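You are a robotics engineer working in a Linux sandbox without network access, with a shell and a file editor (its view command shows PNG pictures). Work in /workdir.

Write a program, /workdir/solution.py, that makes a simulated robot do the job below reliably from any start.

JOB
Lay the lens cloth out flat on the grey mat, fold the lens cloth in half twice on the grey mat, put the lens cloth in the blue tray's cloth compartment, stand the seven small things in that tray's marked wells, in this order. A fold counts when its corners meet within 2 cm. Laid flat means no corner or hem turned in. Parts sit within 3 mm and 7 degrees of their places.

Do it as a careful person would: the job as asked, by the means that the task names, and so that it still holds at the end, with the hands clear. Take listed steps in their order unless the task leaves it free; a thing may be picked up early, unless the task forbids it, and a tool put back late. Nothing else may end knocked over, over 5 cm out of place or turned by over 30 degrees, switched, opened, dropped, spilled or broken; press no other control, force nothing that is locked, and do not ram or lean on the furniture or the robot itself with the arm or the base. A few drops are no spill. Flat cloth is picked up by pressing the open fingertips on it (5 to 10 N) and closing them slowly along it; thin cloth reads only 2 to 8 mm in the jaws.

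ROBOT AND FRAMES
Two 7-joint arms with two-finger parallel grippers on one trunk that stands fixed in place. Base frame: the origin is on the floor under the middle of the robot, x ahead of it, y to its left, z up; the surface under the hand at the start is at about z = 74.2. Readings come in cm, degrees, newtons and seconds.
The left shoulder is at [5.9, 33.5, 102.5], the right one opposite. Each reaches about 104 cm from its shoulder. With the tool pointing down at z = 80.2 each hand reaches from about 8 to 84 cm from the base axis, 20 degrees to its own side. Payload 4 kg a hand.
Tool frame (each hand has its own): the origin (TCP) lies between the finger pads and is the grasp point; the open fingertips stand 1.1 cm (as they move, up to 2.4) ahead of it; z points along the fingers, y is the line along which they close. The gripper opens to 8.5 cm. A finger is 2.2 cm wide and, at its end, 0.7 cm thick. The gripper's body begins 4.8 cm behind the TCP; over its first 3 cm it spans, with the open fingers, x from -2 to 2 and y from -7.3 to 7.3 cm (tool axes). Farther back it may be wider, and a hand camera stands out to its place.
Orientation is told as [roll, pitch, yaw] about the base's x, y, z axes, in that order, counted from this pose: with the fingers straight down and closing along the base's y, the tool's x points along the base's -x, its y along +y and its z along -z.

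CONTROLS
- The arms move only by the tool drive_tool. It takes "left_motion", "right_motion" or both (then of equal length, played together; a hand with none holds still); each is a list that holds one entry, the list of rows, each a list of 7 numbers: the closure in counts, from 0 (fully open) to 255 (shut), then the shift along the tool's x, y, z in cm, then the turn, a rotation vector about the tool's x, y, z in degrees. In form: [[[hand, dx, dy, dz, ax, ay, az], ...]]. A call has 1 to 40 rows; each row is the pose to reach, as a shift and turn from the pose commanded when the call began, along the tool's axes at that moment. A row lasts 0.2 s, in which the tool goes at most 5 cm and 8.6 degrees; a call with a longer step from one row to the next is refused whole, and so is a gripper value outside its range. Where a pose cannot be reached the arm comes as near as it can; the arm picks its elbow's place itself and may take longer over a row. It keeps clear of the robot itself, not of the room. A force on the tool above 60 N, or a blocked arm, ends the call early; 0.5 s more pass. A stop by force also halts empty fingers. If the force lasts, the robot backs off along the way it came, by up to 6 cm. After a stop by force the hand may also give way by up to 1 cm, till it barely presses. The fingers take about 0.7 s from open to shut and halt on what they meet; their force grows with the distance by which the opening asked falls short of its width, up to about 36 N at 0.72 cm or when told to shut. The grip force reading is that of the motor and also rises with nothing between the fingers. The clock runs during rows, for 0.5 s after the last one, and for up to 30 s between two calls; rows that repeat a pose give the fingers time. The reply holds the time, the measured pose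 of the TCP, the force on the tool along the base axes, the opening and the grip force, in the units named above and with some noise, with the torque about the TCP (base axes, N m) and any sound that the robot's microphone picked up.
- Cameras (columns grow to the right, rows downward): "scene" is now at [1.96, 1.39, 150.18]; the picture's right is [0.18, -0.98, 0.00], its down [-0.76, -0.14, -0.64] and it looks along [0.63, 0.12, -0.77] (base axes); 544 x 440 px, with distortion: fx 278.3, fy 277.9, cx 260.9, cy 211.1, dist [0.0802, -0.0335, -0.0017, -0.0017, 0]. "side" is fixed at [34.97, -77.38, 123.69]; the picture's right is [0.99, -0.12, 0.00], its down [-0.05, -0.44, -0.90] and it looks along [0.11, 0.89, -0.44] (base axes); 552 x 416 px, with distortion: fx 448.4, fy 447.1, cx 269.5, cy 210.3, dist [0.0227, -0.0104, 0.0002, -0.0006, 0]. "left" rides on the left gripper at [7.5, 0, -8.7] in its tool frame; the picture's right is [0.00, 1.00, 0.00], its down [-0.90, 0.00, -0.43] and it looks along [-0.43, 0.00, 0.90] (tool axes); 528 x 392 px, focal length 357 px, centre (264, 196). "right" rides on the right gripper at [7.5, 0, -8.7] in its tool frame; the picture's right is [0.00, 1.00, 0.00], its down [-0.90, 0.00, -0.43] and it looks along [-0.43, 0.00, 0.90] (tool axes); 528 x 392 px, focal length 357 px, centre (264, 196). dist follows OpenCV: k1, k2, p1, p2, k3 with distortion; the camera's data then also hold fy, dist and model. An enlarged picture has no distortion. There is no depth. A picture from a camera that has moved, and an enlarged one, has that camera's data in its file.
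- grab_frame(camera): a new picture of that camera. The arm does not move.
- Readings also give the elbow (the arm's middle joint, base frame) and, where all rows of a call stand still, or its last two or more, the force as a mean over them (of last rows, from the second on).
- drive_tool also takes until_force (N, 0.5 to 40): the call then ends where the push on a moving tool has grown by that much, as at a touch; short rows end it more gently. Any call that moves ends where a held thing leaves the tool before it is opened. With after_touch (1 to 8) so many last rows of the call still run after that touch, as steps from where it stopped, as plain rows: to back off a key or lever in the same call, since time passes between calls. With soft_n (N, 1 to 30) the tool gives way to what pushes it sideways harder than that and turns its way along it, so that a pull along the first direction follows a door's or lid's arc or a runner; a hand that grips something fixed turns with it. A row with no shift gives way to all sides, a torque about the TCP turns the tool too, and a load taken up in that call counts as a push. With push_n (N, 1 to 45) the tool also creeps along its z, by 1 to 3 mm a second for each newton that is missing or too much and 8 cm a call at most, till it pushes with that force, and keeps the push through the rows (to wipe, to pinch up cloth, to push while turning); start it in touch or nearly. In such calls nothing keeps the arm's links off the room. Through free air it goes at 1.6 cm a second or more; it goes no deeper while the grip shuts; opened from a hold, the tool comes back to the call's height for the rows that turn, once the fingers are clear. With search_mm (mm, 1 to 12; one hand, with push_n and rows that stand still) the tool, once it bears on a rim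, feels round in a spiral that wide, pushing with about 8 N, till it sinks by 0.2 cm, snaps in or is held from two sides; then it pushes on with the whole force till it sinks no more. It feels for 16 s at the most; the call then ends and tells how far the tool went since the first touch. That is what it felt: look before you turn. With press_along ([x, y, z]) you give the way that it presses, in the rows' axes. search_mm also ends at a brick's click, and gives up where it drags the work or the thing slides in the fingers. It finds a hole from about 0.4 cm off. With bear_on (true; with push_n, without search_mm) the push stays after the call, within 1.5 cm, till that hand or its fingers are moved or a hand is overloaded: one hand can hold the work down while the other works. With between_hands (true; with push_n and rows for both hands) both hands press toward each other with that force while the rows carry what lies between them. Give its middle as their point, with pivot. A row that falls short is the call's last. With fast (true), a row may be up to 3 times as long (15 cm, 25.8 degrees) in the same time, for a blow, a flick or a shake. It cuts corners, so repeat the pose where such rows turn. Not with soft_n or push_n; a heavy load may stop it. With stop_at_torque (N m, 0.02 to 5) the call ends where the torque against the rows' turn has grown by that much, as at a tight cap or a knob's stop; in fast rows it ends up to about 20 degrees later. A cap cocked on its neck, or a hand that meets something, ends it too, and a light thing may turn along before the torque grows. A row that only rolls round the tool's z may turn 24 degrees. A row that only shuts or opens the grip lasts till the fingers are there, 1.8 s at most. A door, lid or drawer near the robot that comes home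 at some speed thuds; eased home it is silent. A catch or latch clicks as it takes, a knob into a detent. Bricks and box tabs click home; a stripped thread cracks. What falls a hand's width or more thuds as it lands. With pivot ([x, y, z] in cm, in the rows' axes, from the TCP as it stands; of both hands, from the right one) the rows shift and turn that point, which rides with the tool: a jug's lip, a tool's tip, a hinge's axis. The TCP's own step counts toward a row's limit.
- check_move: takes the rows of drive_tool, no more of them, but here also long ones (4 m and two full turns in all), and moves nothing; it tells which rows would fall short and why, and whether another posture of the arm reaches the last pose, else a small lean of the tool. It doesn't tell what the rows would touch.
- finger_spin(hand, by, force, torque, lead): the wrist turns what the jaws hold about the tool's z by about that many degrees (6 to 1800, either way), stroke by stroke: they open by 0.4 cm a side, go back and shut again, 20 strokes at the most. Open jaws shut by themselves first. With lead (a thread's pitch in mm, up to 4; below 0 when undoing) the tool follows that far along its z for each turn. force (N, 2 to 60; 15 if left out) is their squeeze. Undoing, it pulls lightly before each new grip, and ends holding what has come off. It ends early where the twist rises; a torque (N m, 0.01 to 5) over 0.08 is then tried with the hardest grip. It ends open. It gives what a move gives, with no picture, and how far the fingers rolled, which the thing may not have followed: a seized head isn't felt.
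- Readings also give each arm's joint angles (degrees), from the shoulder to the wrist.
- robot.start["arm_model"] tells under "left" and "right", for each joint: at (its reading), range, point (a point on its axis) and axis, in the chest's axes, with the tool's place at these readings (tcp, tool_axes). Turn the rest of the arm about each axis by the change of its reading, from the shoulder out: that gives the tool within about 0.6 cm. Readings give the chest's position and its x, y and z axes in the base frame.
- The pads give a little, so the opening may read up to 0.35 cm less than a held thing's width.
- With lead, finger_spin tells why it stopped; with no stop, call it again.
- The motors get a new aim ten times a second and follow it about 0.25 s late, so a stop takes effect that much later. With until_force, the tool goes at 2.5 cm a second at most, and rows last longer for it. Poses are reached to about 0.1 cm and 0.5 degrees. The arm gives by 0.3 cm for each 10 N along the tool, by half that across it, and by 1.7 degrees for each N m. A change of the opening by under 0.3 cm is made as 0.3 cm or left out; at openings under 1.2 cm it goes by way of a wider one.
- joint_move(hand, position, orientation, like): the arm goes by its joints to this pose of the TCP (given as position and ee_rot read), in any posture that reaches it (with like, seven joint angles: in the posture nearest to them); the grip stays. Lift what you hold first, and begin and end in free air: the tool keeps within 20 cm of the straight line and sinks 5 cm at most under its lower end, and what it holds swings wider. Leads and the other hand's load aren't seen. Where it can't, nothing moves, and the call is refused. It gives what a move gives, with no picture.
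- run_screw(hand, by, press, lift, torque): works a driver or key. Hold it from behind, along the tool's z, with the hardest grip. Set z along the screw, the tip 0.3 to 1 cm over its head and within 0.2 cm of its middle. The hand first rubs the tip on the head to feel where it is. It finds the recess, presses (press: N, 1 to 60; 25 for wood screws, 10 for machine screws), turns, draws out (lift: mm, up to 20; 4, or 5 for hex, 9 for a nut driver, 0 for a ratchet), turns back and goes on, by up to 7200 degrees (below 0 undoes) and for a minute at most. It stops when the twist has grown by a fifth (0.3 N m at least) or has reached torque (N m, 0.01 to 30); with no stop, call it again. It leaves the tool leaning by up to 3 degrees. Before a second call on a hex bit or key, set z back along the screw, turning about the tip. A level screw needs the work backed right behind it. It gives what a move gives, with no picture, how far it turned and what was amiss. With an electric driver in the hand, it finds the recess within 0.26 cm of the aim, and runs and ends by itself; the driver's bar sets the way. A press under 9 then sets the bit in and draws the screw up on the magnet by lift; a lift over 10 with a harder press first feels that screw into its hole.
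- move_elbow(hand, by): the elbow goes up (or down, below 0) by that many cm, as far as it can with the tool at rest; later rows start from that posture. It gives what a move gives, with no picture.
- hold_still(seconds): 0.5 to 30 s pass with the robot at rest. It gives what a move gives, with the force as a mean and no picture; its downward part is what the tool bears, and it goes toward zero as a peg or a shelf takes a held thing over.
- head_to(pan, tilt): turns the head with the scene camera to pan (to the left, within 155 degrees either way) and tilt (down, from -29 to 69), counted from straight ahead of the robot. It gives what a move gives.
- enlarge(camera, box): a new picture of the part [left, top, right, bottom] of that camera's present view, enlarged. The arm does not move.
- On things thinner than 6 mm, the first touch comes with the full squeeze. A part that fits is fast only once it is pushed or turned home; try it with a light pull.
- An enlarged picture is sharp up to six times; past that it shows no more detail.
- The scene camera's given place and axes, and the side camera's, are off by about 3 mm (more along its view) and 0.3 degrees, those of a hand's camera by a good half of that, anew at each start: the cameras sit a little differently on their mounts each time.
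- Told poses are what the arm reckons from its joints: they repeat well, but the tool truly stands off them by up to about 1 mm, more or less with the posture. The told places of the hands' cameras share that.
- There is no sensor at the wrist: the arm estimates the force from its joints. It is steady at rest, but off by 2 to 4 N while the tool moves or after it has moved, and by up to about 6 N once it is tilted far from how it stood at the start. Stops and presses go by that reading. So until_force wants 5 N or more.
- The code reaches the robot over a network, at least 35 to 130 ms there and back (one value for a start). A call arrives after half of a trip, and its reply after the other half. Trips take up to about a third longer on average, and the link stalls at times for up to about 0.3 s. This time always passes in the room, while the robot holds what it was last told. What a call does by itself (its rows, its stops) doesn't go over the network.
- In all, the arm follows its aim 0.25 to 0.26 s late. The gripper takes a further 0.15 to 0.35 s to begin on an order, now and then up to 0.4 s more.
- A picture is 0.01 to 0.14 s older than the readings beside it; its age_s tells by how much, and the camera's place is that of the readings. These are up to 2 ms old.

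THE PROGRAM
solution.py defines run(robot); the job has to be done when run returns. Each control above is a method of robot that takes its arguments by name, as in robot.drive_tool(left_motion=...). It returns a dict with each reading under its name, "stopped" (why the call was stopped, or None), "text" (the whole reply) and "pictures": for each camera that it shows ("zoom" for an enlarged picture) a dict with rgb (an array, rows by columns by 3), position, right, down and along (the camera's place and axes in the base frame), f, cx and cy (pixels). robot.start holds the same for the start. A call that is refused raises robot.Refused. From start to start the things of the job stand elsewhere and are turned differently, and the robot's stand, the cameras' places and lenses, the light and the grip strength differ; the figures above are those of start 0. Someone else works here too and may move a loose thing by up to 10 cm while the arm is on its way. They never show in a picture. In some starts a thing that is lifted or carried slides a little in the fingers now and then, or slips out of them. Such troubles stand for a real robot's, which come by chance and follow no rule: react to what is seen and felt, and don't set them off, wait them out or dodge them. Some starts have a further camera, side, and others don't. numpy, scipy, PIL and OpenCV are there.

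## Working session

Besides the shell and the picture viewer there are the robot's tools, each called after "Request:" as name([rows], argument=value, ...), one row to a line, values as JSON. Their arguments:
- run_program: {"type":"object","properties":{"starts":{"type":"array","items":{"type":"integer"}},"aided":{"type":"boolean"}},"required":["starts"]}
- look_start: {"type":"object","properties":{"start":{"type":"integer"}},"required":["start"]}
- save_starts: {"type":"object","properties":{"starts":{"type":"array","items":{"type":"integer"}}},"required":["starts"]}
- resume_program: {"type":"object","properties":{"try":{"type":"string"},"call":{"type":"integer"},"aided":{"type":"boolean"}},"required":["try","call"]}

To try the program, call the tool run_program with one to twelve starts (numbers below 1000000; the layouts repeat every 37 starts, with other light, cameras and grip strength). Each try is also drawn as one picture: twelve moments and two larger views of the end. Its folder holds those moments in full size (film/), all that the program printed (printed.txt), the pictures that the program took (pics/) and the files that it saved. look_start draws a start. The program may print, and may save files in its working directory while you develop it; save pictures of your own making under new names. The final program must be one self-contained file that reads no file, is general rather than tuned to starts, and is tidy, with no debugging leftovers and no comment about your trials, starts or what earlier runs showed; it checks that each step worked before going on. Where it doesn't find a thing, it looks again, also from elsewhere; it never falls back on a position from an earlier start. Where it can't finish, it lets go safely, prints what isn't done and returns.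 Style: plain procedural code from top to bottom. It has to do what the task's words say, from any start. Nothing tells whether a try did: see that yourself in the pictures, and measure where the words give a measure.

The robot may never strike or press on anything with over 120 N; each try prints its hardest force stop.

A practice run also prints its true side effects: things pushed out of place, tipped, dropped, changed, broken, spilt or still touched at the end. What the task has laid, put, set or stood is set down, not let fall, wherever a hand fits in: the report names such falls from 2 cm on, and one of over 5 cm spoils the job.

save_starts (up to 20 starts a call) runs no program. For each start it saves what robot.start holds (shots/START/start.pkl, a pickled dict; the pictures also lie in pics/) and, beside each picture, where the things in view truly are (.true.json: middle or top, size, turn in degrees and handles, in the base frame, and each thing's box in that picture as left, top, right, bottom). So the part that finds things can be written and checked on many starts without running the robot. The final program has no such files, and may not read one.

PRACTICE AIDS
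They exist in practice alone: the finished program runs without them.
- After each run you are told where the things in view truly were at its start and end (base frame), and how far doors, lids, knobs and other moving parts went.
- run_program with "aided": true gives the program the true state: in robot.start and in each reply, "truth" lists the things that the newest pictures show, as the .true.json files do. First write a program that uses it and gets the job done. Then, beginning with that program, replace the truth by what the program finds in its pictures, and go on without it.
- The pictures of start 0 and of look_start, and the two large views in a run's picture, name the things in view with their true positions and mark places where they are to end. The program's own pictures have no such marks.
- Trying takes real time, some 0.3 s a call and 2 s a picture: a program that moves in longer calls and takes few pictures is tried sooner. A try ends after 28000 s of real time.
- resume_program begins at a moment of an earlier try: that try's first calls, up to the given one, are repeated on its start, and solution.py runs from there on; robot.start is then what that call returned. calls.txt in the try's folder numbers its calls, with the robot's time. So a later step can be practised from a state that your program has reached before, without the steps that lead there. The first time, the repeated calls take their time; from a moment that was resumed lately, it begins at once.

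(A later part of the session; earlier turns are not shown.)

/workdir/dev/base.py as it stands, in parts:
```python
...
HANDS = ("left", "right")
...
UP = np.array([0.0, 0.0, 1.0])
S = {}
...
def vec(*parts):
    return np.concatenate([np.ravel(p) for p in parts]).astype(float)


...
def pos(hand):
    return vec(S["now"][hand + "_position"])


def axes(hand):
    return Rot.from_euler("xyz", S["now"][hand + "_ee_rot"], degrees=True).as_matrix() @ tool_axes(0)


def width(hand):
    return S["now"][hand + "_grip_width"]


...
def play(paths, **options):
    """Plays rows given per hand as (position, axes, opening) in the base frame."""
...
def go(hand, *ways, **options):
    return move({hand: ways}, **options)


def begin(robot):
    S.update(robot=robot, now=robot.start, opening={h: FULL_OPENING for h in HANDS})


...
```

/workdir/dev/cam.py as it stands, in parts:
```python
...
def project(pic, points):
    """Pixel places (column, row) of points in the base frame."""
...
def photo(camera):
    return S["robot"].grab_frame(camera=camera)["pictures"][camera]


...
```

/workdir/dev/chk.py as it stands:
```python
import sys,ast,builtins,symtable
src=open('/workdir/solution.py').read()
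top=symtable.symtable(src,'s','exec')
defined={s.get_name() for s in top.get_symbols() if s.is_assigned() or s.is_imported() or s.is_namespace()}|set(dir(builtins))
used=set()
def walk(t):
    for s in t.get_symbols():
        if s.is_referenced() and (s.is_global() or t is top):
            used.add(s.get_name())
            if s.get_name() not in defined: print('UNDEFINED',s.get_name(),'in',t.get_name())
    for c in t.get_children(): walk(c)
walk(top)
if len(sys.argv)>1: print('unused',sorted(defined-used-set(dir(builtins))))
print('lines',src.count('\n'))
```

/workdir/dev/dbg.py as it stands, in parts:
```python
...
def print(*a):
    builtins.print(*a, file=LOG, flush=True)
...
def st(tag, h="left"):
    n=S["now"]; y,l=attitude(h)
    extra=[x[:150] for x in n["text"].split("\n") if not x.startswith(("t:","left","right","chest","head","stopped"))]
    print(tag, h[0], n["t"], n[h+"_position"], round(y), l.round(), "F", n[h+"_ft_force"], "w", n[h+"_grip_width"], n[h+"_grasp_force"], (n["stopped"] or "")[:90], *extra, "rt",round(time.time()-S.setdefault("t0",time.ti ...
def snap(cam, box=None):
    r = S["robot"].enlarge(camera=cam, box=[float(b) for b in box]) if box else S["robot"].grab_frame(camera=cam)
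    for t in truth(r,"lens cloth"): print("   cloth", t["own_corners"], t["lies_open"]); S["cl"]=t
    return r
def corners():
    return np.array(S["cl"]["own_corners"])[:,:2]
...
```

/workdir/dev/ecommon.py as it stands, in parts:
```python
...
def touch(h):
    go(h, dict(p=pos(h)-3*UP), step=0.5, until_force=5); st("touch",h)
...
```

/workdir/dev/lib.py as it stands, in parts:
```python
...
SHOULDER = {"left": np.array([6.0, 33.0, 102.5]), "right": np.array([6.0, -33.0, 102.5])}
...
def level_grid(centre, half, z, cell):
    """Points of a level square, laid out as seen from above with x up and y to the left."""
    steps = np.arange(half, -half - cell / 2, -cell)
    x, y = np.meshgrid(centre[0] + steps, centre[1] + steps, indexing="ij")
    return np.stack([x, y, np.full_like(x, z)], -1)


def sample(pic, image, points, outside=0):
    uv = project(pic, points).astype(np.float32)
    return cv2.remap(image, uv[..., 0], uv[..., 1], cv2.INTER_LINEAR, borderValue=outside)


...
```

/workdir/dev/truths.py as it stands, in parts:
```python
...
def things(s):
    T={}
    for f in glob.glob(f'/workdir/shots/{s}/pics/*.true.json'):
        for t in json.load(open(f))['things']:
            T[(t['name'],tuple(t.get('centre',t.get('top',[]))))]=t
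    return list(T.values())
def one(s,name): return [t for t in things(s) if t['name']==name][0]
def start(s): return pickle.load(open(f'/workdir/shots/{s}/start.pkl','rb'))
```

```bash
cd /workdir; cat dev/cam.py dev/dbg.py dev/ecommon.py dev/e14.py dev/e9.py dev/truths.py dev/lib.py dev/sheet.py dev/log.sh
```

```text
# ---------------------------------------------------------------- cameras

def lens(pic):
    K = np.array([[pic["f"], 0, pic["cx"]], [0, pic.get("fy", pic["f"]), pic["cy"]], [0, 0, 1.0]])
    return K, np.asarray(pic.get("dist", np.zeros(5)), float)


def frame_of(pic):
    return np.array([pic["right"], pic["down"], pic["along"]], float)


def project(pic, points):
    """Pixel places (column, row) of points in the base frame."""
    q = (np.asarray(points, float) - pic["position"]) @ frame_of(pic).T
    depth = np.maximum(q[..., 2], 1e-3)
    x, y = q[..., 0] / depth, q[..., 1] / depth
    K, (k1, k2, p1, p2, k3) = lens(pic)
    r2 = np.minimum(x * x + y * y, 2.0)
    radial = 1 + r2 * (k1 + r2 * (k2 + r2 * k3))
    x, y = x * radial + 2 * p1 * x * y + p2 * (r2 + 2 * x * x), y * radial + p1 * (r2 + 2 * y * y) + 2 * p2 * x * y
    return np.stack([K[0, 0] * x + K[0, 2] - 0.5, K[1, 1] * y + K[1, 2] - 0.5], -1)


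def rays(pic, pixels):
    pixels = np.asarray(pixels, float)
    flat = cv2.undistortPoints(pixels.reshape(-1, 1, 2) + 0.5, *lens(pic)).reshape(-1, 2)
    d = np.c_[flat, np.ones(len(flat))] @ frame_of(pic)
    return (d / np.linalg.norm(d, axis=1, keepdims=True)).reshape(pixels.shape[:-1] + (3,))


def on_level(pic, pixels, z):
    """Where the pixels' rays meet the height z."""
    d = rays(pic, pixels)
    return (pic["position"] + d * (z - pic["position"][2]) / np.minimum(d[..., 2:], -1e-3))[..., :2]


def level_grid(centre, half, z, cell):
    """Points of a level square, laid out as seen from above with x up and y to the left."""
    steps = np.arange(half, -half - cell / 2, -cell)
    x, y = np.meshgrid(centre[0] + steps, centre[1] + steps, indexing="ij")
    return np.stack([x, y, np.full_like(x, z)], -1)


def sample(pic, image, points, outside=0):
    uv = project(pic, points).astype(np.float32)
    return cv2.remap(image, uv[..., 0], uv[..., 1], cv2.INTER_LINEAR, borderValue=outside)


def photo(camera):
    return S["robot"].grab_frame(camera=camera)["pictures"][camera]


def zoom(camera, box):
    return S["robot"].enlarge(camera=camera, box=[float(b) for b in box])["pictures"]["zoom"]


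def pinkness(rgb):
    r, g, b = np.moveaxis(cv2.GaussianBlur(rgb.astype(np.float32), (0, 0), 0.8), -1, 0)
    return np.minimum((r - g) / (r + 12) / 0.44, (b - g) / (r + 12) / 0.08)


def cloth_mask(rgb):
    return cv2.morphologyEx((pinkness(rgb) > 0.5).astype(np.uint8), cv2.MORPH_OPEN, np.ones((2, 2), np.uint8))

import pickle, time, builtins
LOG=open("log.txt","w")
def print(*a):
    builtins.print(*a, file=LOG, flush=True)
def dump(name, obj):
    pickle.dump(obj, open(name + ".pkl", "wb"))
def truth(reply, name):
    return [t for t in reply.get("truth", []) if t["name"] == name]
def st(tag, h="left"):
    n=S["now"]; y,l=attitude(h)
    extra=[x[:150] for x in n["text"].split("\n") if not x.startswith(("t:","left","right","chest","head","stopped"))]
    print(tag, h[0], n["t"], n[h+"_position"], round(y), l.round(), "F", n[h+"_ft_force"], "w", n[h+"_grip_width"], n[h+"_grasp_force"], (n["stopped"] or "")[:90], *extra, "rt",round(time.time()-S.setdefault("t0",time.time())))
def snap(cam, box=None):
    r = S["robot"].enlarge(camera=cam, box=[float(b) for b in box]) if box else S["robot"].grab_frame(camera=cam)
    for t in truth(r,"lens cloth"): print("   cloth", t["own_corners"], t["lies_open"]); S["cl"]=t
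    return r
def corners():
    return np.array(S["cl"]["own_corners"])[:,:2]
def grip_yaw(h, xy, closing, around=None):
    pref = bearing(h,vec(xy,0)) + (-100 if h=="left" else -260) if around is None else around
    return pref + wrap(heading(closing)-90-pref,180)
def wait(s):
    return note(S["robot"].hold_still(seconds=s))
SD={"left":1,"right":-1}
def look(c):
    move({"left":[dict(p=pos("left")+8*UP),dict(p=vec(40,35,100),lean=(0,0))],"right":[dict(p=pos("right")+8*UP),dict(p=vec(40,-42,100),lean=(0,0))]})
    pic=photo("scene")
    u,v=project(pic,vec(c,74))
    snap("scene",[u-75,v-60,u+75,v+60])
def touch(h):
    go(h, dict(p=pos(h)-3*UP), step=0.5, until_force=5); st("touch",h)
def pinch1(h):
    touch(h)
    play({h:[(pos(h),axes(h),0)]}, push_n=8); st("pinch",h)
def named():
    cs=corners(); c=cs.mean(0)
    return {(int(np.sign(p[0]-c[0])),int(np.sign(p[1]-c[1]))):p for p in cs}
def tip(h): snap(h,[164,180,364,330])
def press_height(opening, lean=0.0):
    a=math.radians(lean); return 74.33+tip_ahead(opening)*math.cos(a)+1.0*math.sin(a)
def pinch(spots,op):
    move({h:[dict(p=vec(xy-0.5*vec(lean),86), yaw=yaw, lean=lean, opening=op), dict(p=vec(xy,78.3)), dict(p=vec(xy,press_height(op,norm(lean))+0.1),step=1)] for h,(xy,yaw,lean) in spots.items()})
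    play({h:[(pos(h),axes(h),g) for g in (op,op,op,op,0)] for h in spots}, push_n=8)
    for h in spots: st("pinch",h)
def away(m):
    move({h:[dict(p=pos(h)+8*UP+vec(-0.4*attitude(h)[1],0))] for h in HANDS})
    move({"left":[dict(p=vec(40,40,100),lean=(0,0),yaw=-180)],"right":[dict(p=vec(40,-60,100),lean=(0,0),yaw=-220)]})
    pic=photo("scene"); u,v=project(pic,vec(m,74)); snap("scene",[u-75,v-60,u+75,v+60])
def corner_drop(lean):
    a=math.radians(norm(lean)); return vec(unit(lean)*(2.4*math.sin(a)-1.1*math.cos(a)*(a>0.02)), 2.4-2.4*math.cos(a)-1.1*math.sin(a))
BOX=[150,150,410,345]
def run(robot):
    begin(robot)
    S["opening"]={h:width(h) for h in HANDS}
    snap("scene"); m=vec(51.5,-5.5); op=6
    cs=corners(); c=cs.mean(0)
    A=c+vec(-14.8+1.2,0); B=c+vec(-1.3,0)
    lean={"left":vec(12,0),"right":vec(-12,0)}; yaw={"left":-360,"right":-180}; at={"left":A,"right":B}
    def P(h,x,s,z): return vec(at[h]+vec(x,s),76.85+z)
    move({h:[dict(p=vec(at[h]+vec(-SD[h]*6,0),90),yaw=yaw[h],lean=lean[h],opening=op),dict(p=P(h,0,0,1.5)),dict(p=P(h,0,0,tip_ahead(op)-2.4),step=1)] for h in HANDS}); st("at"); st("at","right")
    play({h:[(pos(h),axes(h),0)] for h in HANDS}, push_n=8); st("pinch"); st("pinch","right"); snap("side",[140,200,340,350])
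    move({"left":[dict(p=P("left",0.5,0,4),lean=(0,0),step=1.5)],"right":[dict(p=P("right",0,0,0.5),lean=(-25,0))]},rest=2); st("up"); st("up","right"); snap("side",BOX)
    move({"left":[dict(p=P("left",1,0,10),lean=(-3,0),step=1.5)],"right":[dict(p=P("right",0,0,5),lean=(-30,0))]},rest=2); snap("side",BOX)
    move({"left":[dict(p=P("left",0,0,14),lean=(12,0),step=1.5)],"right":[dict(p=P("right",0,0,14),lean=(-12,0),step=1.5)]},rest=2); st("apex"); st("apex","right"); snap("side",BOX)
    pic=photo("scene"); u,v=project(pic,vec(m,82)); snap("scene",[u-75,v-60,u+75,v+60])
    move({h:[dict(p=P(h,0,s,z),step=1.5) for s,z in ((6,14),(3,11),(-3,6))] for h in HANDS}); snap("side",BOX)
    move({h:[dict(p=P(h,0,s,z),step=1.5) for s,z in ((-7,2),(-11,0.8))] for h in HANDS})
    move({h:[dict(opening=7)] for h in HANDS},rest=4)
    move({h:[dict(p=pos(h)+vec(-SD[h]*4,0,8))] for h in HANDS})
    move({"left":[dict(p=vec(35,35,100),lean=(0,0),yaw=-270)],"right":[dict(p=vec(45,-42,100),lean=(0,0))]})
    pic=photo("scene"); u,v=project(pic,vec(m,74)); snap("scene",[u-75,v-60,u+75,v+60]); snap("side",BOX)
def look(c):
    move({"left":[dict(p=pos("left")+8*UP),dict(p=vec(40,35,100),lean=(0,0))],"right":[dict(p=pos("right")+8*UP),dict(p=vec(40,-42,100),lean=(0,0))]})
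    pic=photo("scene")
    u,v=project(pic,vec(c,74))
    snap("scene",[u-75,v-60,u+75,v+60])

def press(spots, depth=0.1):
    move({h:[dict(p=vec(xy,88), yaw=yaw, lean=(0,0), opening=0), dict(p=vec(xy,77.6))] for h,(xy,yaw) in spots.items()})
    for h,(xy,yaw) in spots.items():
        go(h, dict(p=vec(xy,75)), step=0.5, until_force=5); st("touch",h)

def drag(shifts, depth=0.1):
    move({h:[dict(p=pos(h)-depth*UP),dict(p=pos(h)+vec(d,-depth),step=1)] for h,d in shifts.items()})
    for h in shifts: st("drag",h)

def run(robot):
    begin(robot)
    S["opening"]={h:width(h) for h in HANDS}
    snap("scene"); m=vec(51.5,-5.5)
    def named():
        cs=corners(); c=cs.mean(0)
        return {(int(np.sign(p[0]-c[0])),int(np.sign(p[1]-c[1]))):p for p in cs}
    def spot(k,ins=2.0): return named()[k]-ins*vec(k)
    press({"left":(spot((1,1)),-90),"right":(spot((1,-1)),-270)})
    drag({"left":vec(6,0.3),"right":vec(6,-0.3)}); look(m)
    # right edge to the right, left hand far, right hand near
    press({"left":(spot((1,-1)),-180),"right":(spot((-1,-1)),-270)})
    drag({"left":vec(0.3,-3),"right":vec(-0.3,-3)}); look(m)
    press({"left":(spot((-1,1)),-90),"right":(spot((-1,-1)),-270)})
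    drag({"left":vec(-6,1),"right":vec(-6,-0.3)}); look(m)
    press({"left":(spot((-1,1)),-90),"right":(spot((1,1)),-180)})
    drag({"left":vec(-0.3,3),"right":vec(0.3,3)}); look(m)
import json,pickle,glob,numpy as np
def things(s):
    T={}
    for f in glob.glob(f'/workdir/shots/{s}/pics/*.true.json'):
        for t in json.load(open(f))['things']:
            T[(t['name'],tuple(t.get('centre',t.get('top',[]))))]=t
    return list(T.values())
def one(s,name): return [t for t in things(s) if t['name']==name][0]
def start(s): return pickle.load(open(f'/workdir/shots/{s}/start.pkl','rb'))
import math

import cv2
import numpy as np
from scipy import ndimage, optimize
from scipy.spatial.transform import Rotation as Rot

HANDS = ("left", "right")
OTHER = {"left": "right", "right": "left"}
SHOULDER = {"left": np.array([6.0, 33.0, 102.5]), "right": np.array([6.0, -33.0, 102.5])}
WRIST_TO_TCP = 30.95
ARM_SPAN = 71.0
FULL_OPENING = 8.53
UP = np.array([0.0, 0.0, 1.0])
S = {}


# ---------------------------------------------------------------- geometry

def vec(*parts):
    return np.concatenate([np.ravel(p) for p in parts]).astype(float)


def norm(v):
    return float(np.linalg.norm(v))


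def unit(v):
    return np.asarray(v, float) / (norm(v) + 1e-12)


def heading(v):
    return math.degrees(math.atan2(v[1], v[0]))


def toward(degrees):
    return vec(math.cos(math.radians(degrees)), math.sin(math.radians(degrees)))


def left_of(v):
    return vec(-v[1], v[0])


def wrap(degrees, period=360.0):
    return (degrees + period / 2) % period - period / 2


def tool_axes(yaw, lean=(0.0, 0.0)):
    """Tool axes for a yaw and a lean (a level vector in degrees: where the fingers point)."""
    tilt = Rot.from_rotvec([lean[1], -lean[0], 0.0], degrees=True)
    return (tilt * Rot.from_euler("z", yaw, degrees=True)).as_matrix() @ np.diag([-1.0, 1.0, -1.0])


def angle_between(a, b):
    return math.degrees(math.acos(np.clip((np.trace(a.T @ b) - 1) / 2, -1, 1)))


# ---------------------------------------------------------------- arms

def note(reply):
    S["now"] = reply
    return reply


def pos(hand):
    return vec(S["now"][hand + "_position"])


def axes(hand):
    return Rot.from_euler("xyz", S["now"][hand + "_ee_rot"], degrees=True).as_matrix() @ tool_axes(0)


def width(hand):
    return S["now"][hand + "_grip_width"]


def bearing(hand, p):
    return heading(p[:2] - SHOULDER[hand][:2])


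def attitude(hand):
    """Present yaw (unwound as the wrist joint stands) and lean."""
    R = axes(hand)
    lean = unit(R[:2, 2]) * math.degrees(math.acos(np.clip(-R[2, 2], -1, 1)))
    yaw = heading(-(tool_axes(0) @ tool_axes(0, lean).T @ R)[:, 0])
    wrist = S["now"][hand + "_joint angles"][6]
    expected = bearing(hand, pos(hand)) - 180 + (wrist if hand == "right" else -wrist)
    return expected + wrap(yaw - expected), lean


def wrist_yaw(hand, p, yaw):
    """The same yaw, unwound into the wrist's range at p."""
    middle = bearing(hand, p) - 180
    return middle + wrap(yaw - middle)


def lean_to_reach(hand, p, lean=(0.0, 0.0)):
    """The lean, with as much more of it away from the shoulder as the arm needs to get to p."""
    out = toward(bearing(hand, p))

    def excess(more):
        total = vec(lean) + more * out
        a = math.radians(norm(total))
        return norm(p - WRIST_TO_TCP * vec(math.sin(a) * unit(total), -math.cos(a)) - SHOULDER[hand]) - ARM_SPAN

    if excess(0) <= 0:
        return vec(lean)
    most = max(80 - norm(lean), 1.0)
    return vec(lean) + out * (most if excess(most) > 0 else optimize.brentq(excess, 0, most, xtol=0.01))


def counts(opening):
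    return float(np.clip(255 * (1 - opening / FULL_OPENING), 0, 255))


def play(paths, **options):
    """Plays rows given per hand as (position, axes, opening) in the base frame."""
    for first in range(0, len(next(iter(paths.values()))), 40):
        motions = {}
        for hand, path in paths.items():
            p0, R0 = pos(hand), axes(hand)
            motions[hand + "_motion"] = [[
                [counts(g), *vec(R0.T @ (p - p0), Rot.from_matrix(R0.T @ R).as_rotvec(degrees=True)).tolist()]
                for p, R, g in path[first:first + 40]]]
            S["opening"][hand] = path[first:first + 40][-1][2]
        reply = note(S["robot"].drive_tool(**motions, **options))
        if reply["stopped"]:
            break
    return reply


def move(routes, step=4.5, turn=7.8, rest=0, **options):
    """Moves hands together through waypoints: dicts with any of p, yaw, lean, opening, step."""
    at = {h: dict(zip(("yaw", "lean"), attitude(h)), p=pos(h), opening=S["opening"][h]) for h in routes}
    paths = {h: [] for h in routes}

    def between(h, a, b, t):
        p = a["p"] + t * (b["p"] - a["p"])
        lean = lean_to_reach(h, p, a["lean"] + t * (b["lean"] - a["lean"]))
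        return p, tool_axes(a["yaw"] + t * (b["yaw"] - a["yaw"]), lean), b["opening"]

    for ways in zip(*routes.values()):
        to = {h: {**at[h], "step": step, **way} for h, way in zip(routes, ways)}
        ts = np.linspace(0, 1, 41)
        effort = np.zeros(40)
        for h in routes:
            to[h]["p"], to[h]["lean"] = vec(to[h]["p"]), vec(to[h]["lean"])
            poses = [between(h, at[h], to[h], t) for t in ts]
            effort = np.maximum(effort, [max(norm(b[0] - a[0]) / to[h]["step"], angle_between(a[1], b[1]) / turn, 1e-6)
                                         for a, b in zip(poses, poses[1:])])
        done = vec(0, np.cumsum(effort))
        for t in np.interp(np.linspace(0, done[-1], math.ceil(done[-1]) + 1)[1:], done, ts):
            for h in routes:
                paths[h].append(between(h, at[h], to[h], t))
        at = to
    return play({h: path + [path[-1]] * rest for h, path in paths.items()}, **options)


def go(hand, *ways, **options):
    return move({hand: ways}, **options)


def begin(robot):
    S.update(robot=robot, now=robot.start, opening={h: FULL_OPENING for h in HANDS})


def settle_posture(hand, p, yaw):
    """Goes by the joints to an upright, elbow-up posture."""
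    side = 1 if hand == "right" else -1
    b = bearing(hand, p)
    like = [side * b, 20, 0, 85, 0, 75, side * wrap(yaw - b + 180)]
    note(S["robot"].joint_move(hand=hand, position=p.tolist(), orientation=[0, 0, wrap(yaw)], like=like))


def tip_ahead(opening):
    """How far the fingertips stand ahead of the TCP."""
    return 2.4 - 5.7 * (0.9945 - math.sqrt(1 - (opening / 11.4 - 0.1045) ** 2))


# ---------------------------------------------------------------- cameras

def lens(pic):
    K = np.array([[pic["f"], 0, pic["cx"]], [0, pic.get("fy", pic["f"]), pic["cy"]], [0, 0, 1.0]])
    return K, np.asarray(pic.get("dist", np.zeros(5)), float)


def frame_of(pic):
    return np.array([pic["right"], pic["down"], pic["along"]], float)


def project(pic, points):
    """Pixel places (column, row) of points in the base frame."""
    q = (np.asarray(points, float) - pic["position"]) @ frame_of(pic).T
    depth = np.maximum(q[..., 2], 1e-3)
    x, y = q[..., 0] / depth, q[..., 1] / depth
    K, (k1, k2, p1, p2, k3) = lens(pic)
    r2 = np.minimum(x * x + y * y, 2.0)
    radial = 1 + r2 * (k1 + r2 * (k2 + r2 * k3))
    x, y = x * radial + 2 * p1 * x * y + p2 * (r2 + 2 * x * x), y * radial + p1 * (r2 + 2 * y * y) + 2 * p2 * x * y
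    return np.stack([K[0, 0] * x + K[0, 2] - 0.5, K[1, 1] * y + K[1, 2] - 0.5], -1)


def rays(pic, pixels):
    pixels = np.asarray(pixels, float)
    flat = cv2.undistortPoints(pixels.reshape(-1, 1, 2) + 0.5, *lens(pic)).reshape(-1, 2)
    d = np.c_[flat, np.ones(len(flat))] @ frame_of(pic)
    return (d / np.linalg.norm(d, axis=1, keepdims=True)).reshape(pixels.shape[:-1] + (3,))


def on_level(pic, pixels, z):
    """Where the pixels' rays meet the height z."""
    d = rays(pic, pixels)
    return (pic["position"] + d * (z - pic["position"][2]) / np.minimum(d[..., 2:], -1e-3))[..., :2]


def level_grid(centre, half, z, cell):
    """Points of a level square, laid out as seen from above with x up and y to the left."""
    steps = np.arange(half, -half - cell / 2, -cell)
    x, y = np.meshgrid(centre[0] + steps, centre[1] + steps, indexing="ij")
    return np.stack([x, y, np.full_like(x, z)], -1)


def sample(pic, image, points, outside=0):
    uv = project(pic, points).astype(np.float32)
    return cv2.remap(image, uv[..., 0], uv[..., 1], cv2.INTER_LINEAR, borderValue=outside)


def photo(camera):
    return S["robot"].grab_frame(camera=camera)["pictures"][camera]


def zoom(camera, box):
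    return S["robot"].enlarge(camera=camera, box=[float(b) for b in box])["pictures"]["zoom"]


def pinkness(rgb):
    r, g, b = np.moveaxis(cv2.GaussianBlur(rgb.astype(np.float32), (0, 0), 0.8), -1, 0)
    return np.minimum((r - g) / (r + 12) / 0.44, (b - g) / (r + 12) / 0.08)


def cloth_mask(rgb):
    return cv2.morphologyEx((pinkness(rgb) > 0.5).astype(np.uint8), cv2.MORPH_OPEN, np.ones((2, 2), np.uint8))
import sys,glob,os,numpy as np,cv2
from PIL import Image
def sheet(files,out,cols=3,w=528):
    h=int(w*392/528); ims=[]
    for f in files:
        im=np.array(Image.open(f).convert('RGB')); s=min(w/im.shape[1],h/im.shape[0])
        im=cv2.resize(im,None,fx=s,fy=s,interpolation=cv2.INTER_AREA); o=np.zeros((h,w,3),np.uint8); o[:im.shape[0],:im.shape[1]]=im[:h,:w]
        cv2.putText(o,os.path.basename(f)[:-4],(5,16),0,0.5,(255,255,0),1); ims.append(o)
    while len(ims)%cols: ims.append(np.zeros((h,w,3),np.uint8))
    Image.fromarray(np.vstack([np.hstack(ims[i:i+cols]) for i in range(0,len(ims),cols)])).save(out)
if __name__=='__main__':
    run=sys.argv[1]
    if run=='last': run=sorted(glob.glob('/workdir/runs/*'))[-1]
    elif not os.path.isdir(run): run=sorted(glob.glob(f'/workdir/runs/{run}*'))[-1]
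    pat=sys.argv[2] if len(sys.argv)>2 else 'pics/*.png'
    fs=sorted(sum([glob.glob(run+'/'+p) for p in pat.split(',')],[]),key=os.path.basename)
    fs=[f for f in fs if not os.path.basename(f).startswith('000_')]
    cols=int(sys.argv[3]) if len(sys.argv)>3 else 3; w=int(sys.argv[4]) if len(sys.argv)>4 else 440
    if len(sys.argv)>5: fs=eval('fs['+sys.argv[5]+']')
    print(run,len(fs)); sheet(fs,'/tmp/a.png',cols,w)
cut -c1-${1:-170} $(ls -d /workdir/runs/* | tail -1)/log.txt | sed 's/ rt .*//' | grep -v "^hang\|^touch"
```

View /workdir/start0/pics/000_scene.png

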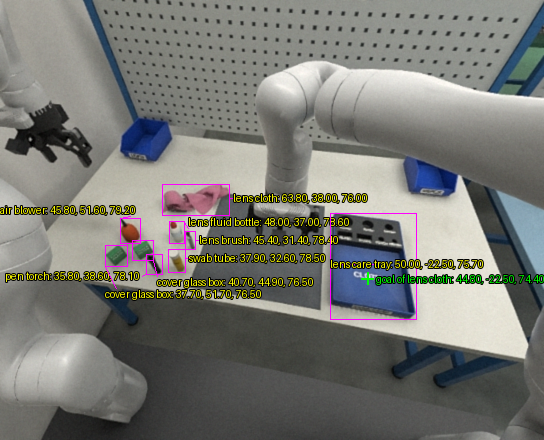

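```bash
cd /workdir; ls runs/003_start0 runs/003_start0/pics; cat dev/e1.py; python3 -c "
import sys; sys.path.insert(0,'dev')
from truths import *
for t in things(0): print(t)
"
```

```text
runs/003_start0:
calls.txt
film
film.png
l2.pkl
left.pkl
pics
printed.txt
r2.pkl
right.pkl
solution.py
zooml.pkl
zoomr.pkl
zs.pkl

runs/003_start0/pics:
000_left.json
000_left.png
000_right.json
000_right.png
000_scene.json
000_scene.png
000_side.json
000_side.png
002_left.json
002_left.png
003_right.json
003_right.png
004_zoom.json
004_zoom.png
005_zoom.json
005_zoom.png
007_left.json
007_left.png
008_right.json
008_right.png
009_zoom.json
009_zoom.png

def run(robot):
    begin(robot)
    print(type(robot.start['truth']), robot.start['truth'])
    cl = truth(robot.start, "lens cloth")[0]
    tr = truth(robot.start, "lens care tray")[0]
    t0=time.time()
    r = move({"left": [(vec(cl["centre"][0]-4, cl["centre"][1], 100), turned(0))], "right": [(vec(tr["centre"][0]+4, tr["centre"][1], 92), turned(0))]})
    print(time.time()-t0, r.keys(), r["pictures"].keys()); print(r["text"]); print(r.get("truth"))
    for c in ("left","right"):
        t0=time.time()
        r = robot.grab_frame(camera=c); print(time.time()-t0, r.keys(), r["text"]); dump(c, r)
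    r = robot.enlarge(camera="right", box=[132,98,396,294]); print(r["text"], {k:(v if k!='rgb' else v.shape) for k,v in r["pictures"]["zoom"].items()}); dump("zoomr", r)
    r = robot.enlarge(camera="left", box=[132,98,396,294]); dump("zooml", r)
    r = move({"left": [(vec(40, 42, 100), turned(0))], "right": [(vec(tr["centre"][0]+11, tr["centre"][1], 84), turned(0,-25.5))]})
    print(r["text"])
    r = robot.grab_frame(camera="left"); dump("l2", r)
    r = robot.grab_frame(camera="right"); dump("r2", r)
    r = robot.enlarge(camera="scene", box=[90,170,240,290]); print({k:(v if k!='rgb' else v.shape) for k,v in r["pictures"]["zoom"].items()}); dump("zs", r)
    for g in (60,120,180,220,240,255):
        r = go("right", None, None, g, rest=3); print(g, width("right"), r["right_grasp_force"], r["t"])
{'name': 'lens cloth', 'centre': [63.8, 38.0, 76.0], 'corners': [[73.3, 27.6, 74.4], [61.4, 47.3, 74.2], [57.3, 46.6, 74.1], [70.0, 25.7, 74.8]], 'top_z': 80.7, 'own_corners': [[57.3, 46.6, 74.1], [63.3, 41.2, 74.1], [70.9, 26.2, 74.2], [58.8, 32.6, 74.1]], 'lies_open': 0.21, 'box': [9, 184, 171, 301]}
{'name': 'grey mat', 'top': [51.5, 9.5, 74.2], 'size': [38.0, 38.0], 'yaw': -90.0}
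{'name': "blue tray's cloth compartment", 'top': [44.8, -22.5, 74.4], 'size': [19.8, 19.4], 'yaw': -90.0}
{'name': 'air blower', 'centre': [45.8, 51.6, 79.2], 'size': [4.5, 4.5, 10.4], 'yaw': 19.0, 'tilt': 0, 'foot_top_z': [74.0, 84.4], 'box': [163, 57, 216, 110]}
{'name': 'lens fluid bottle', 'centre': [48.0, 37.0, 78.6], 'size': [3.3, 3.3, 9.2], 'yaw': 124.0, 'tilt': 0, 'foot_top_z': [74.0, 83.2], 'box': [0, 86, 74, 133]}
{'name': 'swab tube', 'centre': [37.9, 32.6, 78.5], 'size': [2.6, 2.6, 9.0], 'yaw': -2.0, 'tilt': 0, 'foot_top_z': [74.0, 83.0]}
{'name': 'pen torch', 'centre': [35.8, 38.6, 78.1], 'size': [2.0, 2.0, 8.2], 'yaw': -118.0, 'tilt': 0, 'foot_top_z': [74.0, 82.2]}
{'name': 'lens brush', 'centre': [45.4, 31.4, 78.4], 'size': [1.4, 1.4, 8.8], 'yaw': -97.0, 'tilt': 0, 'foot_top_z': [74.0, 82.8]}
{'name': 'cover glass box', 'centre': [40.7, 44.9, 76.5], 'size': [4.4, 1.8, 5.0], 'yaw': 140.0, 'tilt': 0, 'foot_top_z': [74.0, 79.0], 'box': [80, 0, 141, 53]}
{'name': 'cover glass box', 'centre': [37.7, 51.7, 76.5], 'size': [4.4, 1.8, 5.0], 'yaw': 155.0, 'tilt': 0, 'foot_top_z': [74.0, 79.0], 'box': [161, 0, 197, 16]}
{'name': 'lens care tray', 'centre': [50.0, -22.5, 75.7], 'size': [20.8, 30.8, 3.4], 'yaw': -90.0, 'tilt': 0, 'foot_top_z': [74.0, 77.4]}
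```

```bash
cd /workdir; cat > dev/e19.py <<'E'
def run(robot):
    begin(robot)
    S["opening"]={h:width(h) for h in HANDS}
    snap("scene"); m=vec(51.5,-5.5); op=6
    cs=corners(); c=cs.mean(0); h="right"
    # touch heights on 0 and 2 layers
    go(h,dict(p=vec(c+vec(-4,0),88),yaw=-180,lean=(0,0),opening=op),dict(p=vec(c+vec(-4,0),77)))
    touch(h)
    for f in (8,20,40):
        play({h:[(pos(h),axes(h),op)]*6},push_n=f); st("push %d"%f,h)
    go(h,dict(p=pos(h)+4*UP),dict(p=vec(c+vec(1.3,0),80)),dict(p=vec(c+vec(1.3,0),77)))
    touch(h)
    for f in (8,20,40):
        play({h:[(pos(h),axes(h),op)]*6},push_n=f); st("push %d"%f,h)
    play({h:[(pos(h),axes(h),0)]},push_n=40); st("pinch",h); snap("side",[140,200,340,350])
    go(h,dict(p=pos(h)+4*UP,step=1),rest=2); st("up",h); snap("side",[140,200,340,350])
    pic=photo("scene"); u,v=project(pic,vec(c,76)); snap("scene",[u-50,v-40,u+50,v+40])
E
cat dev/base.py dev/cam.py dev/dbg.py dev/ecommon.py dev/e19.py > solution.py; python3 dev/chk.py
```

```text
lines 308
```

Request:
resume_program(try="021_start27", call=75, aided=true)

```text
start 27: the program ran to its end; ended at 231 s after 17 calls; force stops 0; side effects: none; picture: runs/024_start27/film.png
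truly, at the start (base frame, cm): lens cloth middle [64.8, 20.8, 76.1], its own corners [[60.7, 30.7, 74.1], [64.8, 21.4, 74.0], [73.8, 11.3, 74.1], [58.7, 16.5, 74.1]], 22% lying open; grey mat top [51.5, -5.5, 74.2], turned -90.0 degrees; blue tray's cloth compartment top [44.8, -37.5, 74.4], turned -90.0 degrees; air blower middle [56.9, 44.4, 79.2], turned 161.0 degrees; lens fluid bottle middle [38.1, 30.9, 78.6], turned 35.0 degrees; swab tube middle [45.8, 18.6, 78.5], turned 61.0 degrees; pen torch middle [37.7, 21.9, 78.1], turned -108.0 degrees; lens brush middle [41.4, 17.1, 78.4], turned -83.0 degrees; cover glass box middle [42.4, 24.3, 76.5], turned -92.0 degrees; cover glass box middle [40.8, 45.9, 76.5], turned 142.0 degrees; lens care tray middle [50.0, -37.5, 75.7], turned -90.0 degrees
truly, at the end (base frame, cm): lens cloth middle [51.2, -4.1, 74.3], its own corners [[44.0, -19.0, 74.9], [44.9, 10.6, 74.3], [45.1, 11.3, 74.4], [43.9, -18.3, 74.3]], 50% lying open; grey mat top [51.5, -5.5, 74.2], turned -90.0 degrees; blue tray's cloth compartment top [44.8, -37.5, 74.4], turned -90.0 degrees; air blower middle [56.9, 44.4, 79.2], turned 161.0 degrees; lens fluid bottle middle [38.1, 30.9, 78.6], turned 35.0 degrees; swab tube middle [45.8, 18.6, 78.5], turned 61.0 degrees; pen torch middle [37.7, 21.9, 78.1], turned -108.0 degrees; lens brush middle [41.4, 17.1, 78.4], turned -83.0 degrees; cover glass box middle [42.4, 24.3, 76.5], turned -92.0 degrees; cover glass box middle [40.8, 45.9, 76.5], turned 142.0 degrees; lens care tray middle [50.0, -37.5, 75.7], turned -90.0 degrees
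```

```bash
cd /workdir; sh dev/log.sh; python3 dev/sheet.py last 'pics/*zoom.png' 3 500 '-3:'
```

```text
   cloth [[44.0, -19.0, 74.9], [44.9, 10.6, 74.3], [45.1, 11.3, 74.3], [43.9, -18.3, 74.3]] 0.5
push 8 r 213.5 [40.72, -3.86, 76.08] -180 [ 0. -0.] F [-0.6, 0.7, 7.3] w 6.04 0.8 
push 20 r 215.7 [40.74, -3.71, 76.12] -180 [-0. -0.] F [-4.5, -0.6, 23.8] w 5.88 8.1 
push 40 r 218.7 [40.71, -3.64, 76.01] -180 [ 0. -0.] F [-7.4, -3.2, 41.2] w 6.2 14.6 
push 8 r 222.9 [42.55, -4.05, 76.08] -180 [-0. -0.] F [-1.9, -0.5, 8.2] w 6.04 1.8 
push 20 r 225.2 [42.56, -3.87, 76.18] -180 [-0.  0.] F [-3.3, -0.6, 16.9] w 5.6 4.4 
push 40 r 228.3 [42.55, -3.75, 75.88] -180 [-0. -1.] F [-6.8, -1.6, 35.7] w 6.56 13.3 
pinch r 229.8 [42.57, -3.81, 76.21] -180 [ 0. -0.] F [-9.5, -5.1, 49.8] w 5.48 24.7 
   cloth [[44.0, -19.0, 74.9], [44.9, 10.6, 74.3], [45.1, 11.3, 74.4], [43.9, -18.3, 74.3]] 0.5
up r 231.0 [42.51, -4.1, 77.5] -181 [-0. -0.] F [-0.9, 1.3, 0.6] w 0.0 3.9 stopped in row 4 (right hand): the held thing left the tool; the commanded pose is now the
   cloth [[44.0, -19.0, 74.9], [44.9, 10.6, 74.3], [45.1, 11.3, 74.4], [43.9, -18.3, 74.3]] 0.5
   cloth [[44.0, -19.0, 74.9], [44.9, 10.6, 74.3], [45.1, 11.3, 74.4], [43.9, -18.3, 74.3]] 0.5
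/workdir/runs/024_start27 3
```

View /tmp/a.png

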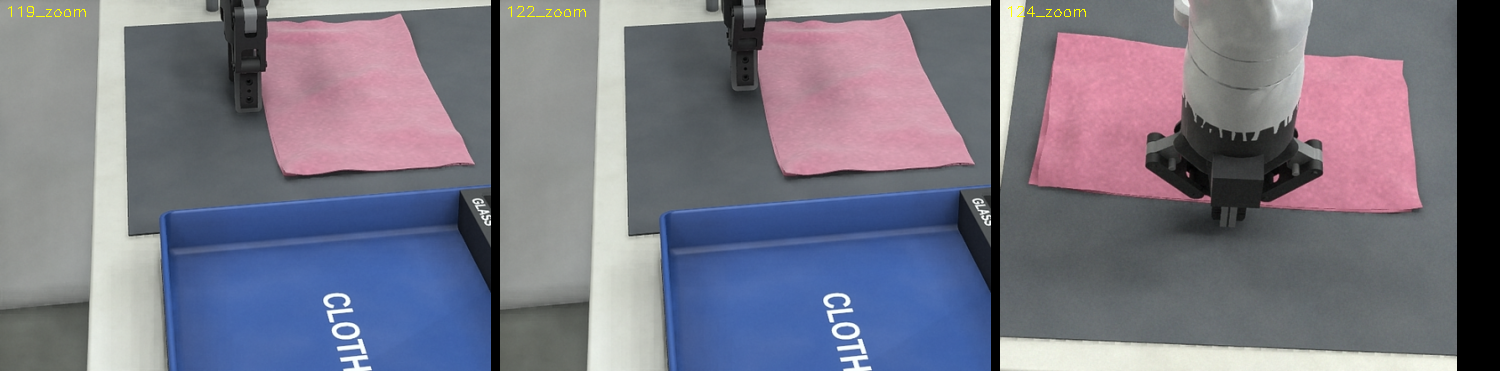

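```bash
cd /workdir; python3 - <<'E'
import sys; sys.path.insert(0,'dev')
from truths import *
from sheet import sheet
for s in range(37):
    st=start(s); m=one(s,'grey mat'); c=one(s,'lens cloth')
    print(s,m['top'][:2],np.round(np.array(c['centre'][:2])-m['top'][:2]),st['left_position'],st['right_position'],st['head pan, tilt'],'side' in st['pictures'], round(st['pictures']['scene']['f']))
E
```

```text
0 [51.5, 9.5] [12. 28.] [48.24, 58.32, 103.45] [37.53, 3.27, 100.34] [10.4, 50.2] True 278
1 [51.5, -0.5] [10. 31.] [49.62, 47.66, 106.79] [45.59, -5.81, 100.73] [11.8, 50.8] True 238
2 [51.5, 4.5] [ 8. 32.] [49.54, 43.57, 108.03] [37.54, -1.93, 109.19] [11.7, 64.5] True 272
3 [51.5, -5.5] [16. 34.] [49.55, 31.96, 106.9] [45.02, -9.19, 109.38] [-3.5, 55.3] True 266
4 [46.5, -5.5] [12. 36.] [44.49, 31.25, 108.56] [53.23, -11.04, 100.34] [-1.7, 59.8] True 231
5 [46.7, -61.5] [27. 12.] [39.79, 41.9, 98.82] [40.87, -47.57, 108.12] [-44.7, 44.0] True 246
6 [61.5, -15.5] [10. 31.] [52.42, 27.18, 104.59] [48.9, -23.77, 99.45] [-3.2, 60.1] True 245
7 [56.5, -10.5] [ 9. 34.] [53.7, 25.32, 98.56] [53.01, -12.1, 100.53] [-3.7, 48.7] True 272
8 [51.5, 9.5] [12. 28.] [47.07, 57.57, 108.52] [37.58, 1.21, 104.15] [18.2, 56.0] True 273
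9 [61.5, -15.5] [ 7. 34.] [48.99, 23.54, 99.55] [43.59, -14.74, 109.43] [-7.9, 50.3] True 250
10 [56.5, -5.5] [12. 33.] [44.77, 30.76, 108.93] [44.6, -11.13, 104.37] [-0.9, 53.9] True 236
11 [46.5, -10.5] [12. 30.] [52.76, 33.9, 101.65] [50.8, -19.31, 102.17] [-5.9, 66.7] True 250
12 [51.5, -5.5] [ 8. 31.] [55.08, 40.33, 100.13] [53.39, -9.89, 100.53] [-0.5, 57.0] True 249
13 [51.5, -25.5] [ 3. 28.] [51.84, 16.44, 101.05] [45.21, -30.22, 108.62] [-18.1, 59.1] True 278
14 [46.5, -10.5] [12. 35.] [49.2, 23.09, 104.15] [44.25, -12.52, 105.23] [-5.7, 68.3] True 250
15 [51.5, 4.5] [12. 31.] [43.86, 46.72, 109.39] [37.62, -0.27, 102.28] [9.2, 53.6] True 259
16 [41.5, 4.5] [10. 31.] [51.37, 54.94, 100.0] [37.56, -2.03, 104.43] [14.1, 62.4] True 240
17 [41.5, 4.5] [11. 28.] [52.38, 54.01, 102.73] [37.6, 2.39, 105.47] [11.8, 61.1] True 244
18 [41.5, -10.5] [ 9. 34.] [55.94, 38.32, 98.88] [52.93, -12.24, 100.93] [1.4, 68.8] True 230
19 [41.5, 4.5] [10. 32.] [36.01, 53.26, 99.54] [37.09, 6.18, 98.78] [10.3, 62.6] True 257
20 [56.5, -5.5] [12. 35.] [45.31, 30.05, 108.13] [53.02, -11.87, 100.32] [-0.1, 53.9] True 244
21 [46.5, 9.5] [11. 31.] [46.1, 53.13, 108.15] [37.53, 1.02, 99.2] [14.2, 57.3] True 250
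22 [41.5, -10.5] [11. 36.] [49.75, 30.31, 103.84] [43.57, -14.75, 108.47] [-13.4, 58.4] True 259
23 [46.5, 4.5] [13. 31.] [51.24, 55.08, 101.64] [37.62, -1.01, 99.66] [10.7, 58.7] True 245
24 [56.5, -5.5] [10. 37.] [44.3, 31.54, 104.87] [45.48, -6.82, 103.51] [-3.2, 56.5] True 233
25 [56.5, -10.5] [ 4. 26.] [49.4, 22.52, 102.68] [45.17, -8.6, 107.25] [-2.0, 56.0] True 243
26 [41.5, -5.5] [11. 26.] [53.93, 46.29, 99.65] [37.58, -1.93, 102.53] [-0.7, 62.4] True 229
27 [51.5, -5.5] [13. 26.] [48.95, 39.19, 108.19] [45.44, -6.99, 102.88] [2.3, 55.5] True 245
28 [46.5, 4.5] [12. 35.] [49.04, 57.89, 105.75] [37.4, 3.97, 106.92] [13.9, 59.4] True 241
29 [51.5, -5.5] [10. 26.] [50.09, 37.65, 105.71] [37.42, -4.27, 104.62] [0.0, 57.3] True 248
30 [41.5, -0.5] [10. 36.] [44.34, 44.24, 109.44] [37.64, -0.71, 104.29] [5.3, 61.1] True 236
31 [41.5, -5.5] [ 7. 35.] [50.07, 37.76, 99.15] [45.28, -7.84, 106.88] [-1.5, 62.7] True 229
32 [51.5, -0.5] [13. 23.] [42.91, 33.32, 105.58] [45.72, -5.01, 100.9] [8.2, 55.5] True 231
33 [46.5, -5.5] [10. 37.] [45.5, 29.79, 103.36] [45.08, -8.91, 108.73] [-0.6, 66.3] True 259
34 [51.5, -0.5] [ 7. 28.] [47.13, 45.82, 109.29] [53.46, -9.78, 98.84] [4.7, 56.5] True 276
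35 [41.5, -10.5] [10. 26.] [52.23, 38.96, 103.92] [53.29, -10.49, 101.15] [-4.8, 62.6] True 237
36 [56.5, -10.5] [ 9. 36.] [45.13, 30.4, 107.44] [42.74, -16.97, 107.69] [-1.2, 62.9] True 260
```

```bash
cd /workdir; python3 - <<'E'
import sys; sys.path.insert(0,'dev')
from lib import *
from truths import *
from PIL import Image
ims=[]
for s in (0,13,6,22,5,28,9,36):
    st=start(s); m=np.array(one(s,'grey mat')['top'][:2]); p=st['pictures']['scene']
    g=level_grid(m+vec(5,5),100,74,0.55); im=sample(p,p['rgb'],g)
    for h in HANDS:
        q=((m+5+100-SHOULDER[h][:2])/0.55)[::-1].astype(int); cv2.circle(im,tuple(map(int,q)),4,(255,0,0),-1)
    cv2.putText(im,str(s),(5,16),0,0.6,(255,255,0),1); ims.append(im[60:310])
Image.fromarray(np.vstack([np.hstack(ims[:4]),np.hstack(ims[4:])])).save('/tmp/a.png')
E
```

```text
(no output)
```

View /tmp/a.png

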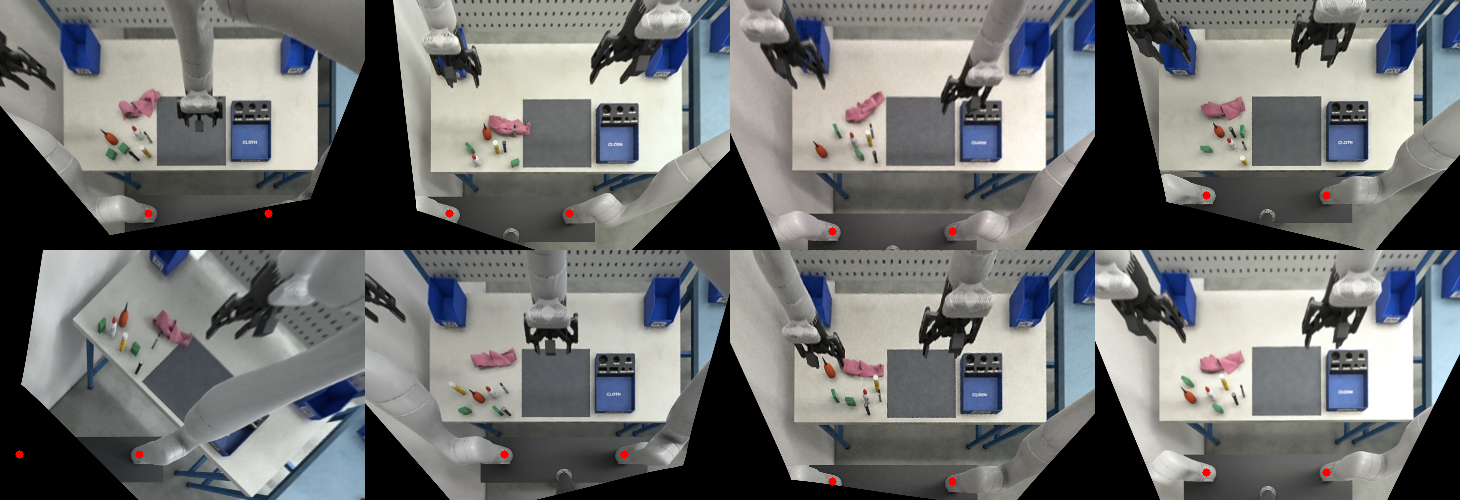

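```bash
cd /workdir; python3 - <<'E'
import sys; sys.path.insert(0,'dev')
from lib import *
import pickle
from PIL import Image
ims=[]
for n,k in (('right','right'),('r2','right'),('zoomr','zoom')):
    p=pickle.load(open(f'runs/003_start0/{n}.pkl','rb'))['pictures'][k]; print(p['position'],p['along'],p['rgb'].shape,p['f'])
    ims.append(cv2.resize(p['rgb'],(528,392)))
Image.fromarray(np.hstack(ims)).save('/tmp/a.png')
E
```

```text
[ 46.54 -22.56 100.68] [ 0.4292  0.0018 -0.9032] (392, 528, 3) 356.7
[ 50.4  -22.57  88.77] [ 0.7744 -0.002  -0.6328] (392, 528, 3) 356.7
[ 46.53 -22.53 100.69] [ 0.4299  0.0016 -0.9029] (392, 528, 3) 713.3
```

View /tmp/a.png

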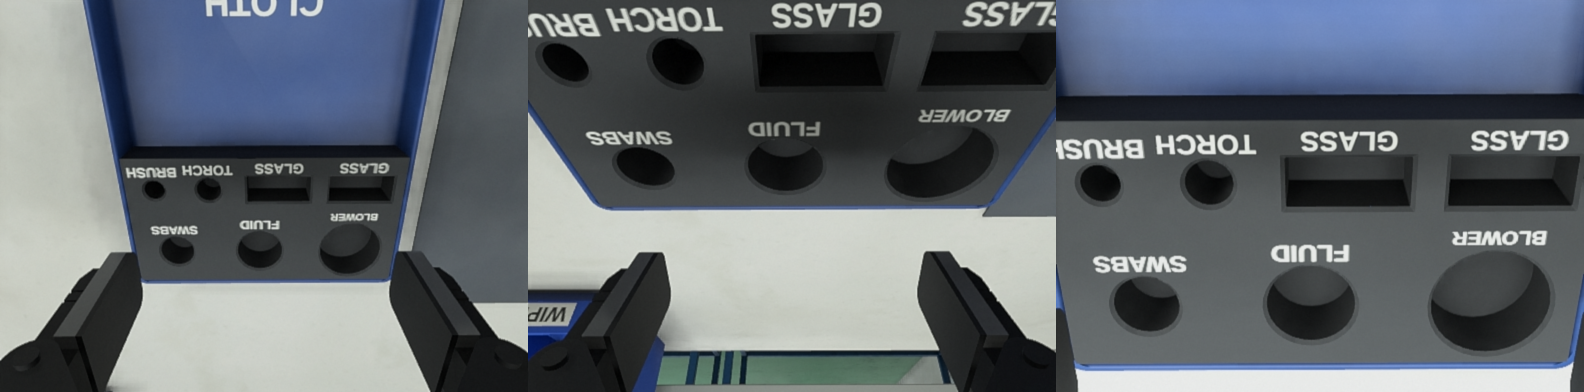

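```bash
cd /workdir; python3 - <<'E'
import sys; sys.path.insert(0,'dev')
from lib import *
import pickle
from PIL import Image
P=[pickle.load(open(f'runs/003_start0/{n}.pkl','rb'))['pictures'][k] for n,k in (('right','right'),('r2','right'),('zoomr','zoom'))]
c=vec(60,-22.5)
for z in np.arange(76.4,78,0.1):
    g=level_grid(c,11,z,0.04)
    a,b=[sample(p,p['rgb'],g).astype(np.float32).mean(2)[170:400,120:450] for p in P[1:]]
    sh,r=cv2.phaseCorrelate(a,b); print(round(z,2),np.round(np.array(sh)*0.04,3),round(r,2))
g=level_grid(c,11,77.2,0.02)
im=sample(P[2],P[2]['rgb'],g)[260:860]; im=np.clip(im*1.6,0,255).astype(np.uint8)
for k in range(-10,11):
    x=int((11-k)/0.02); cv2.line(im,(x,0),(x,8),(255,255,0),1); cv2.putText(im,str(k),(x-6,20),0,0.35,(255,255,0),1)
    y=int((11-k)/0.02)-260; cv2.line(im,(0,y),(8,y),(255,255,0),1); cv2.putText(im,str(k+10),(10,y+4),0,0.35,(255,255,0),1)
Image.fromarray(im).save('/tmp/a.png')
E
```

```text
76.4 [ 0.016 -0.019] 0.2
76.5 [ 0.008 -0.018] 0.22
76.6 [-0.002 -0.021] 0.24
76.7 [-0.005 -0.018] 0.24
76.8 [-0.032 -0.035] 0.27
76.9 [-0.014 -0.014] 0.33
77.0 [-0.02 -0.02] 0.37
77.1 [-0.136 -0.032] 0.41
77.2 [-0.03  -0.033] 0.54
77.3 [-0.034 -0.052] 0.69
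77.4 [-0.057 -0.056] 1.03
77.5 [-0.057 -0.066] 0.93
77.6 [-0.051 -0.077] 0.99
77.7 [-0.045 -0.077] 0.99
77.8 [-0.029 -0.08 ] 0.95
77.9 [-0.017 -0.088] 0.75
```

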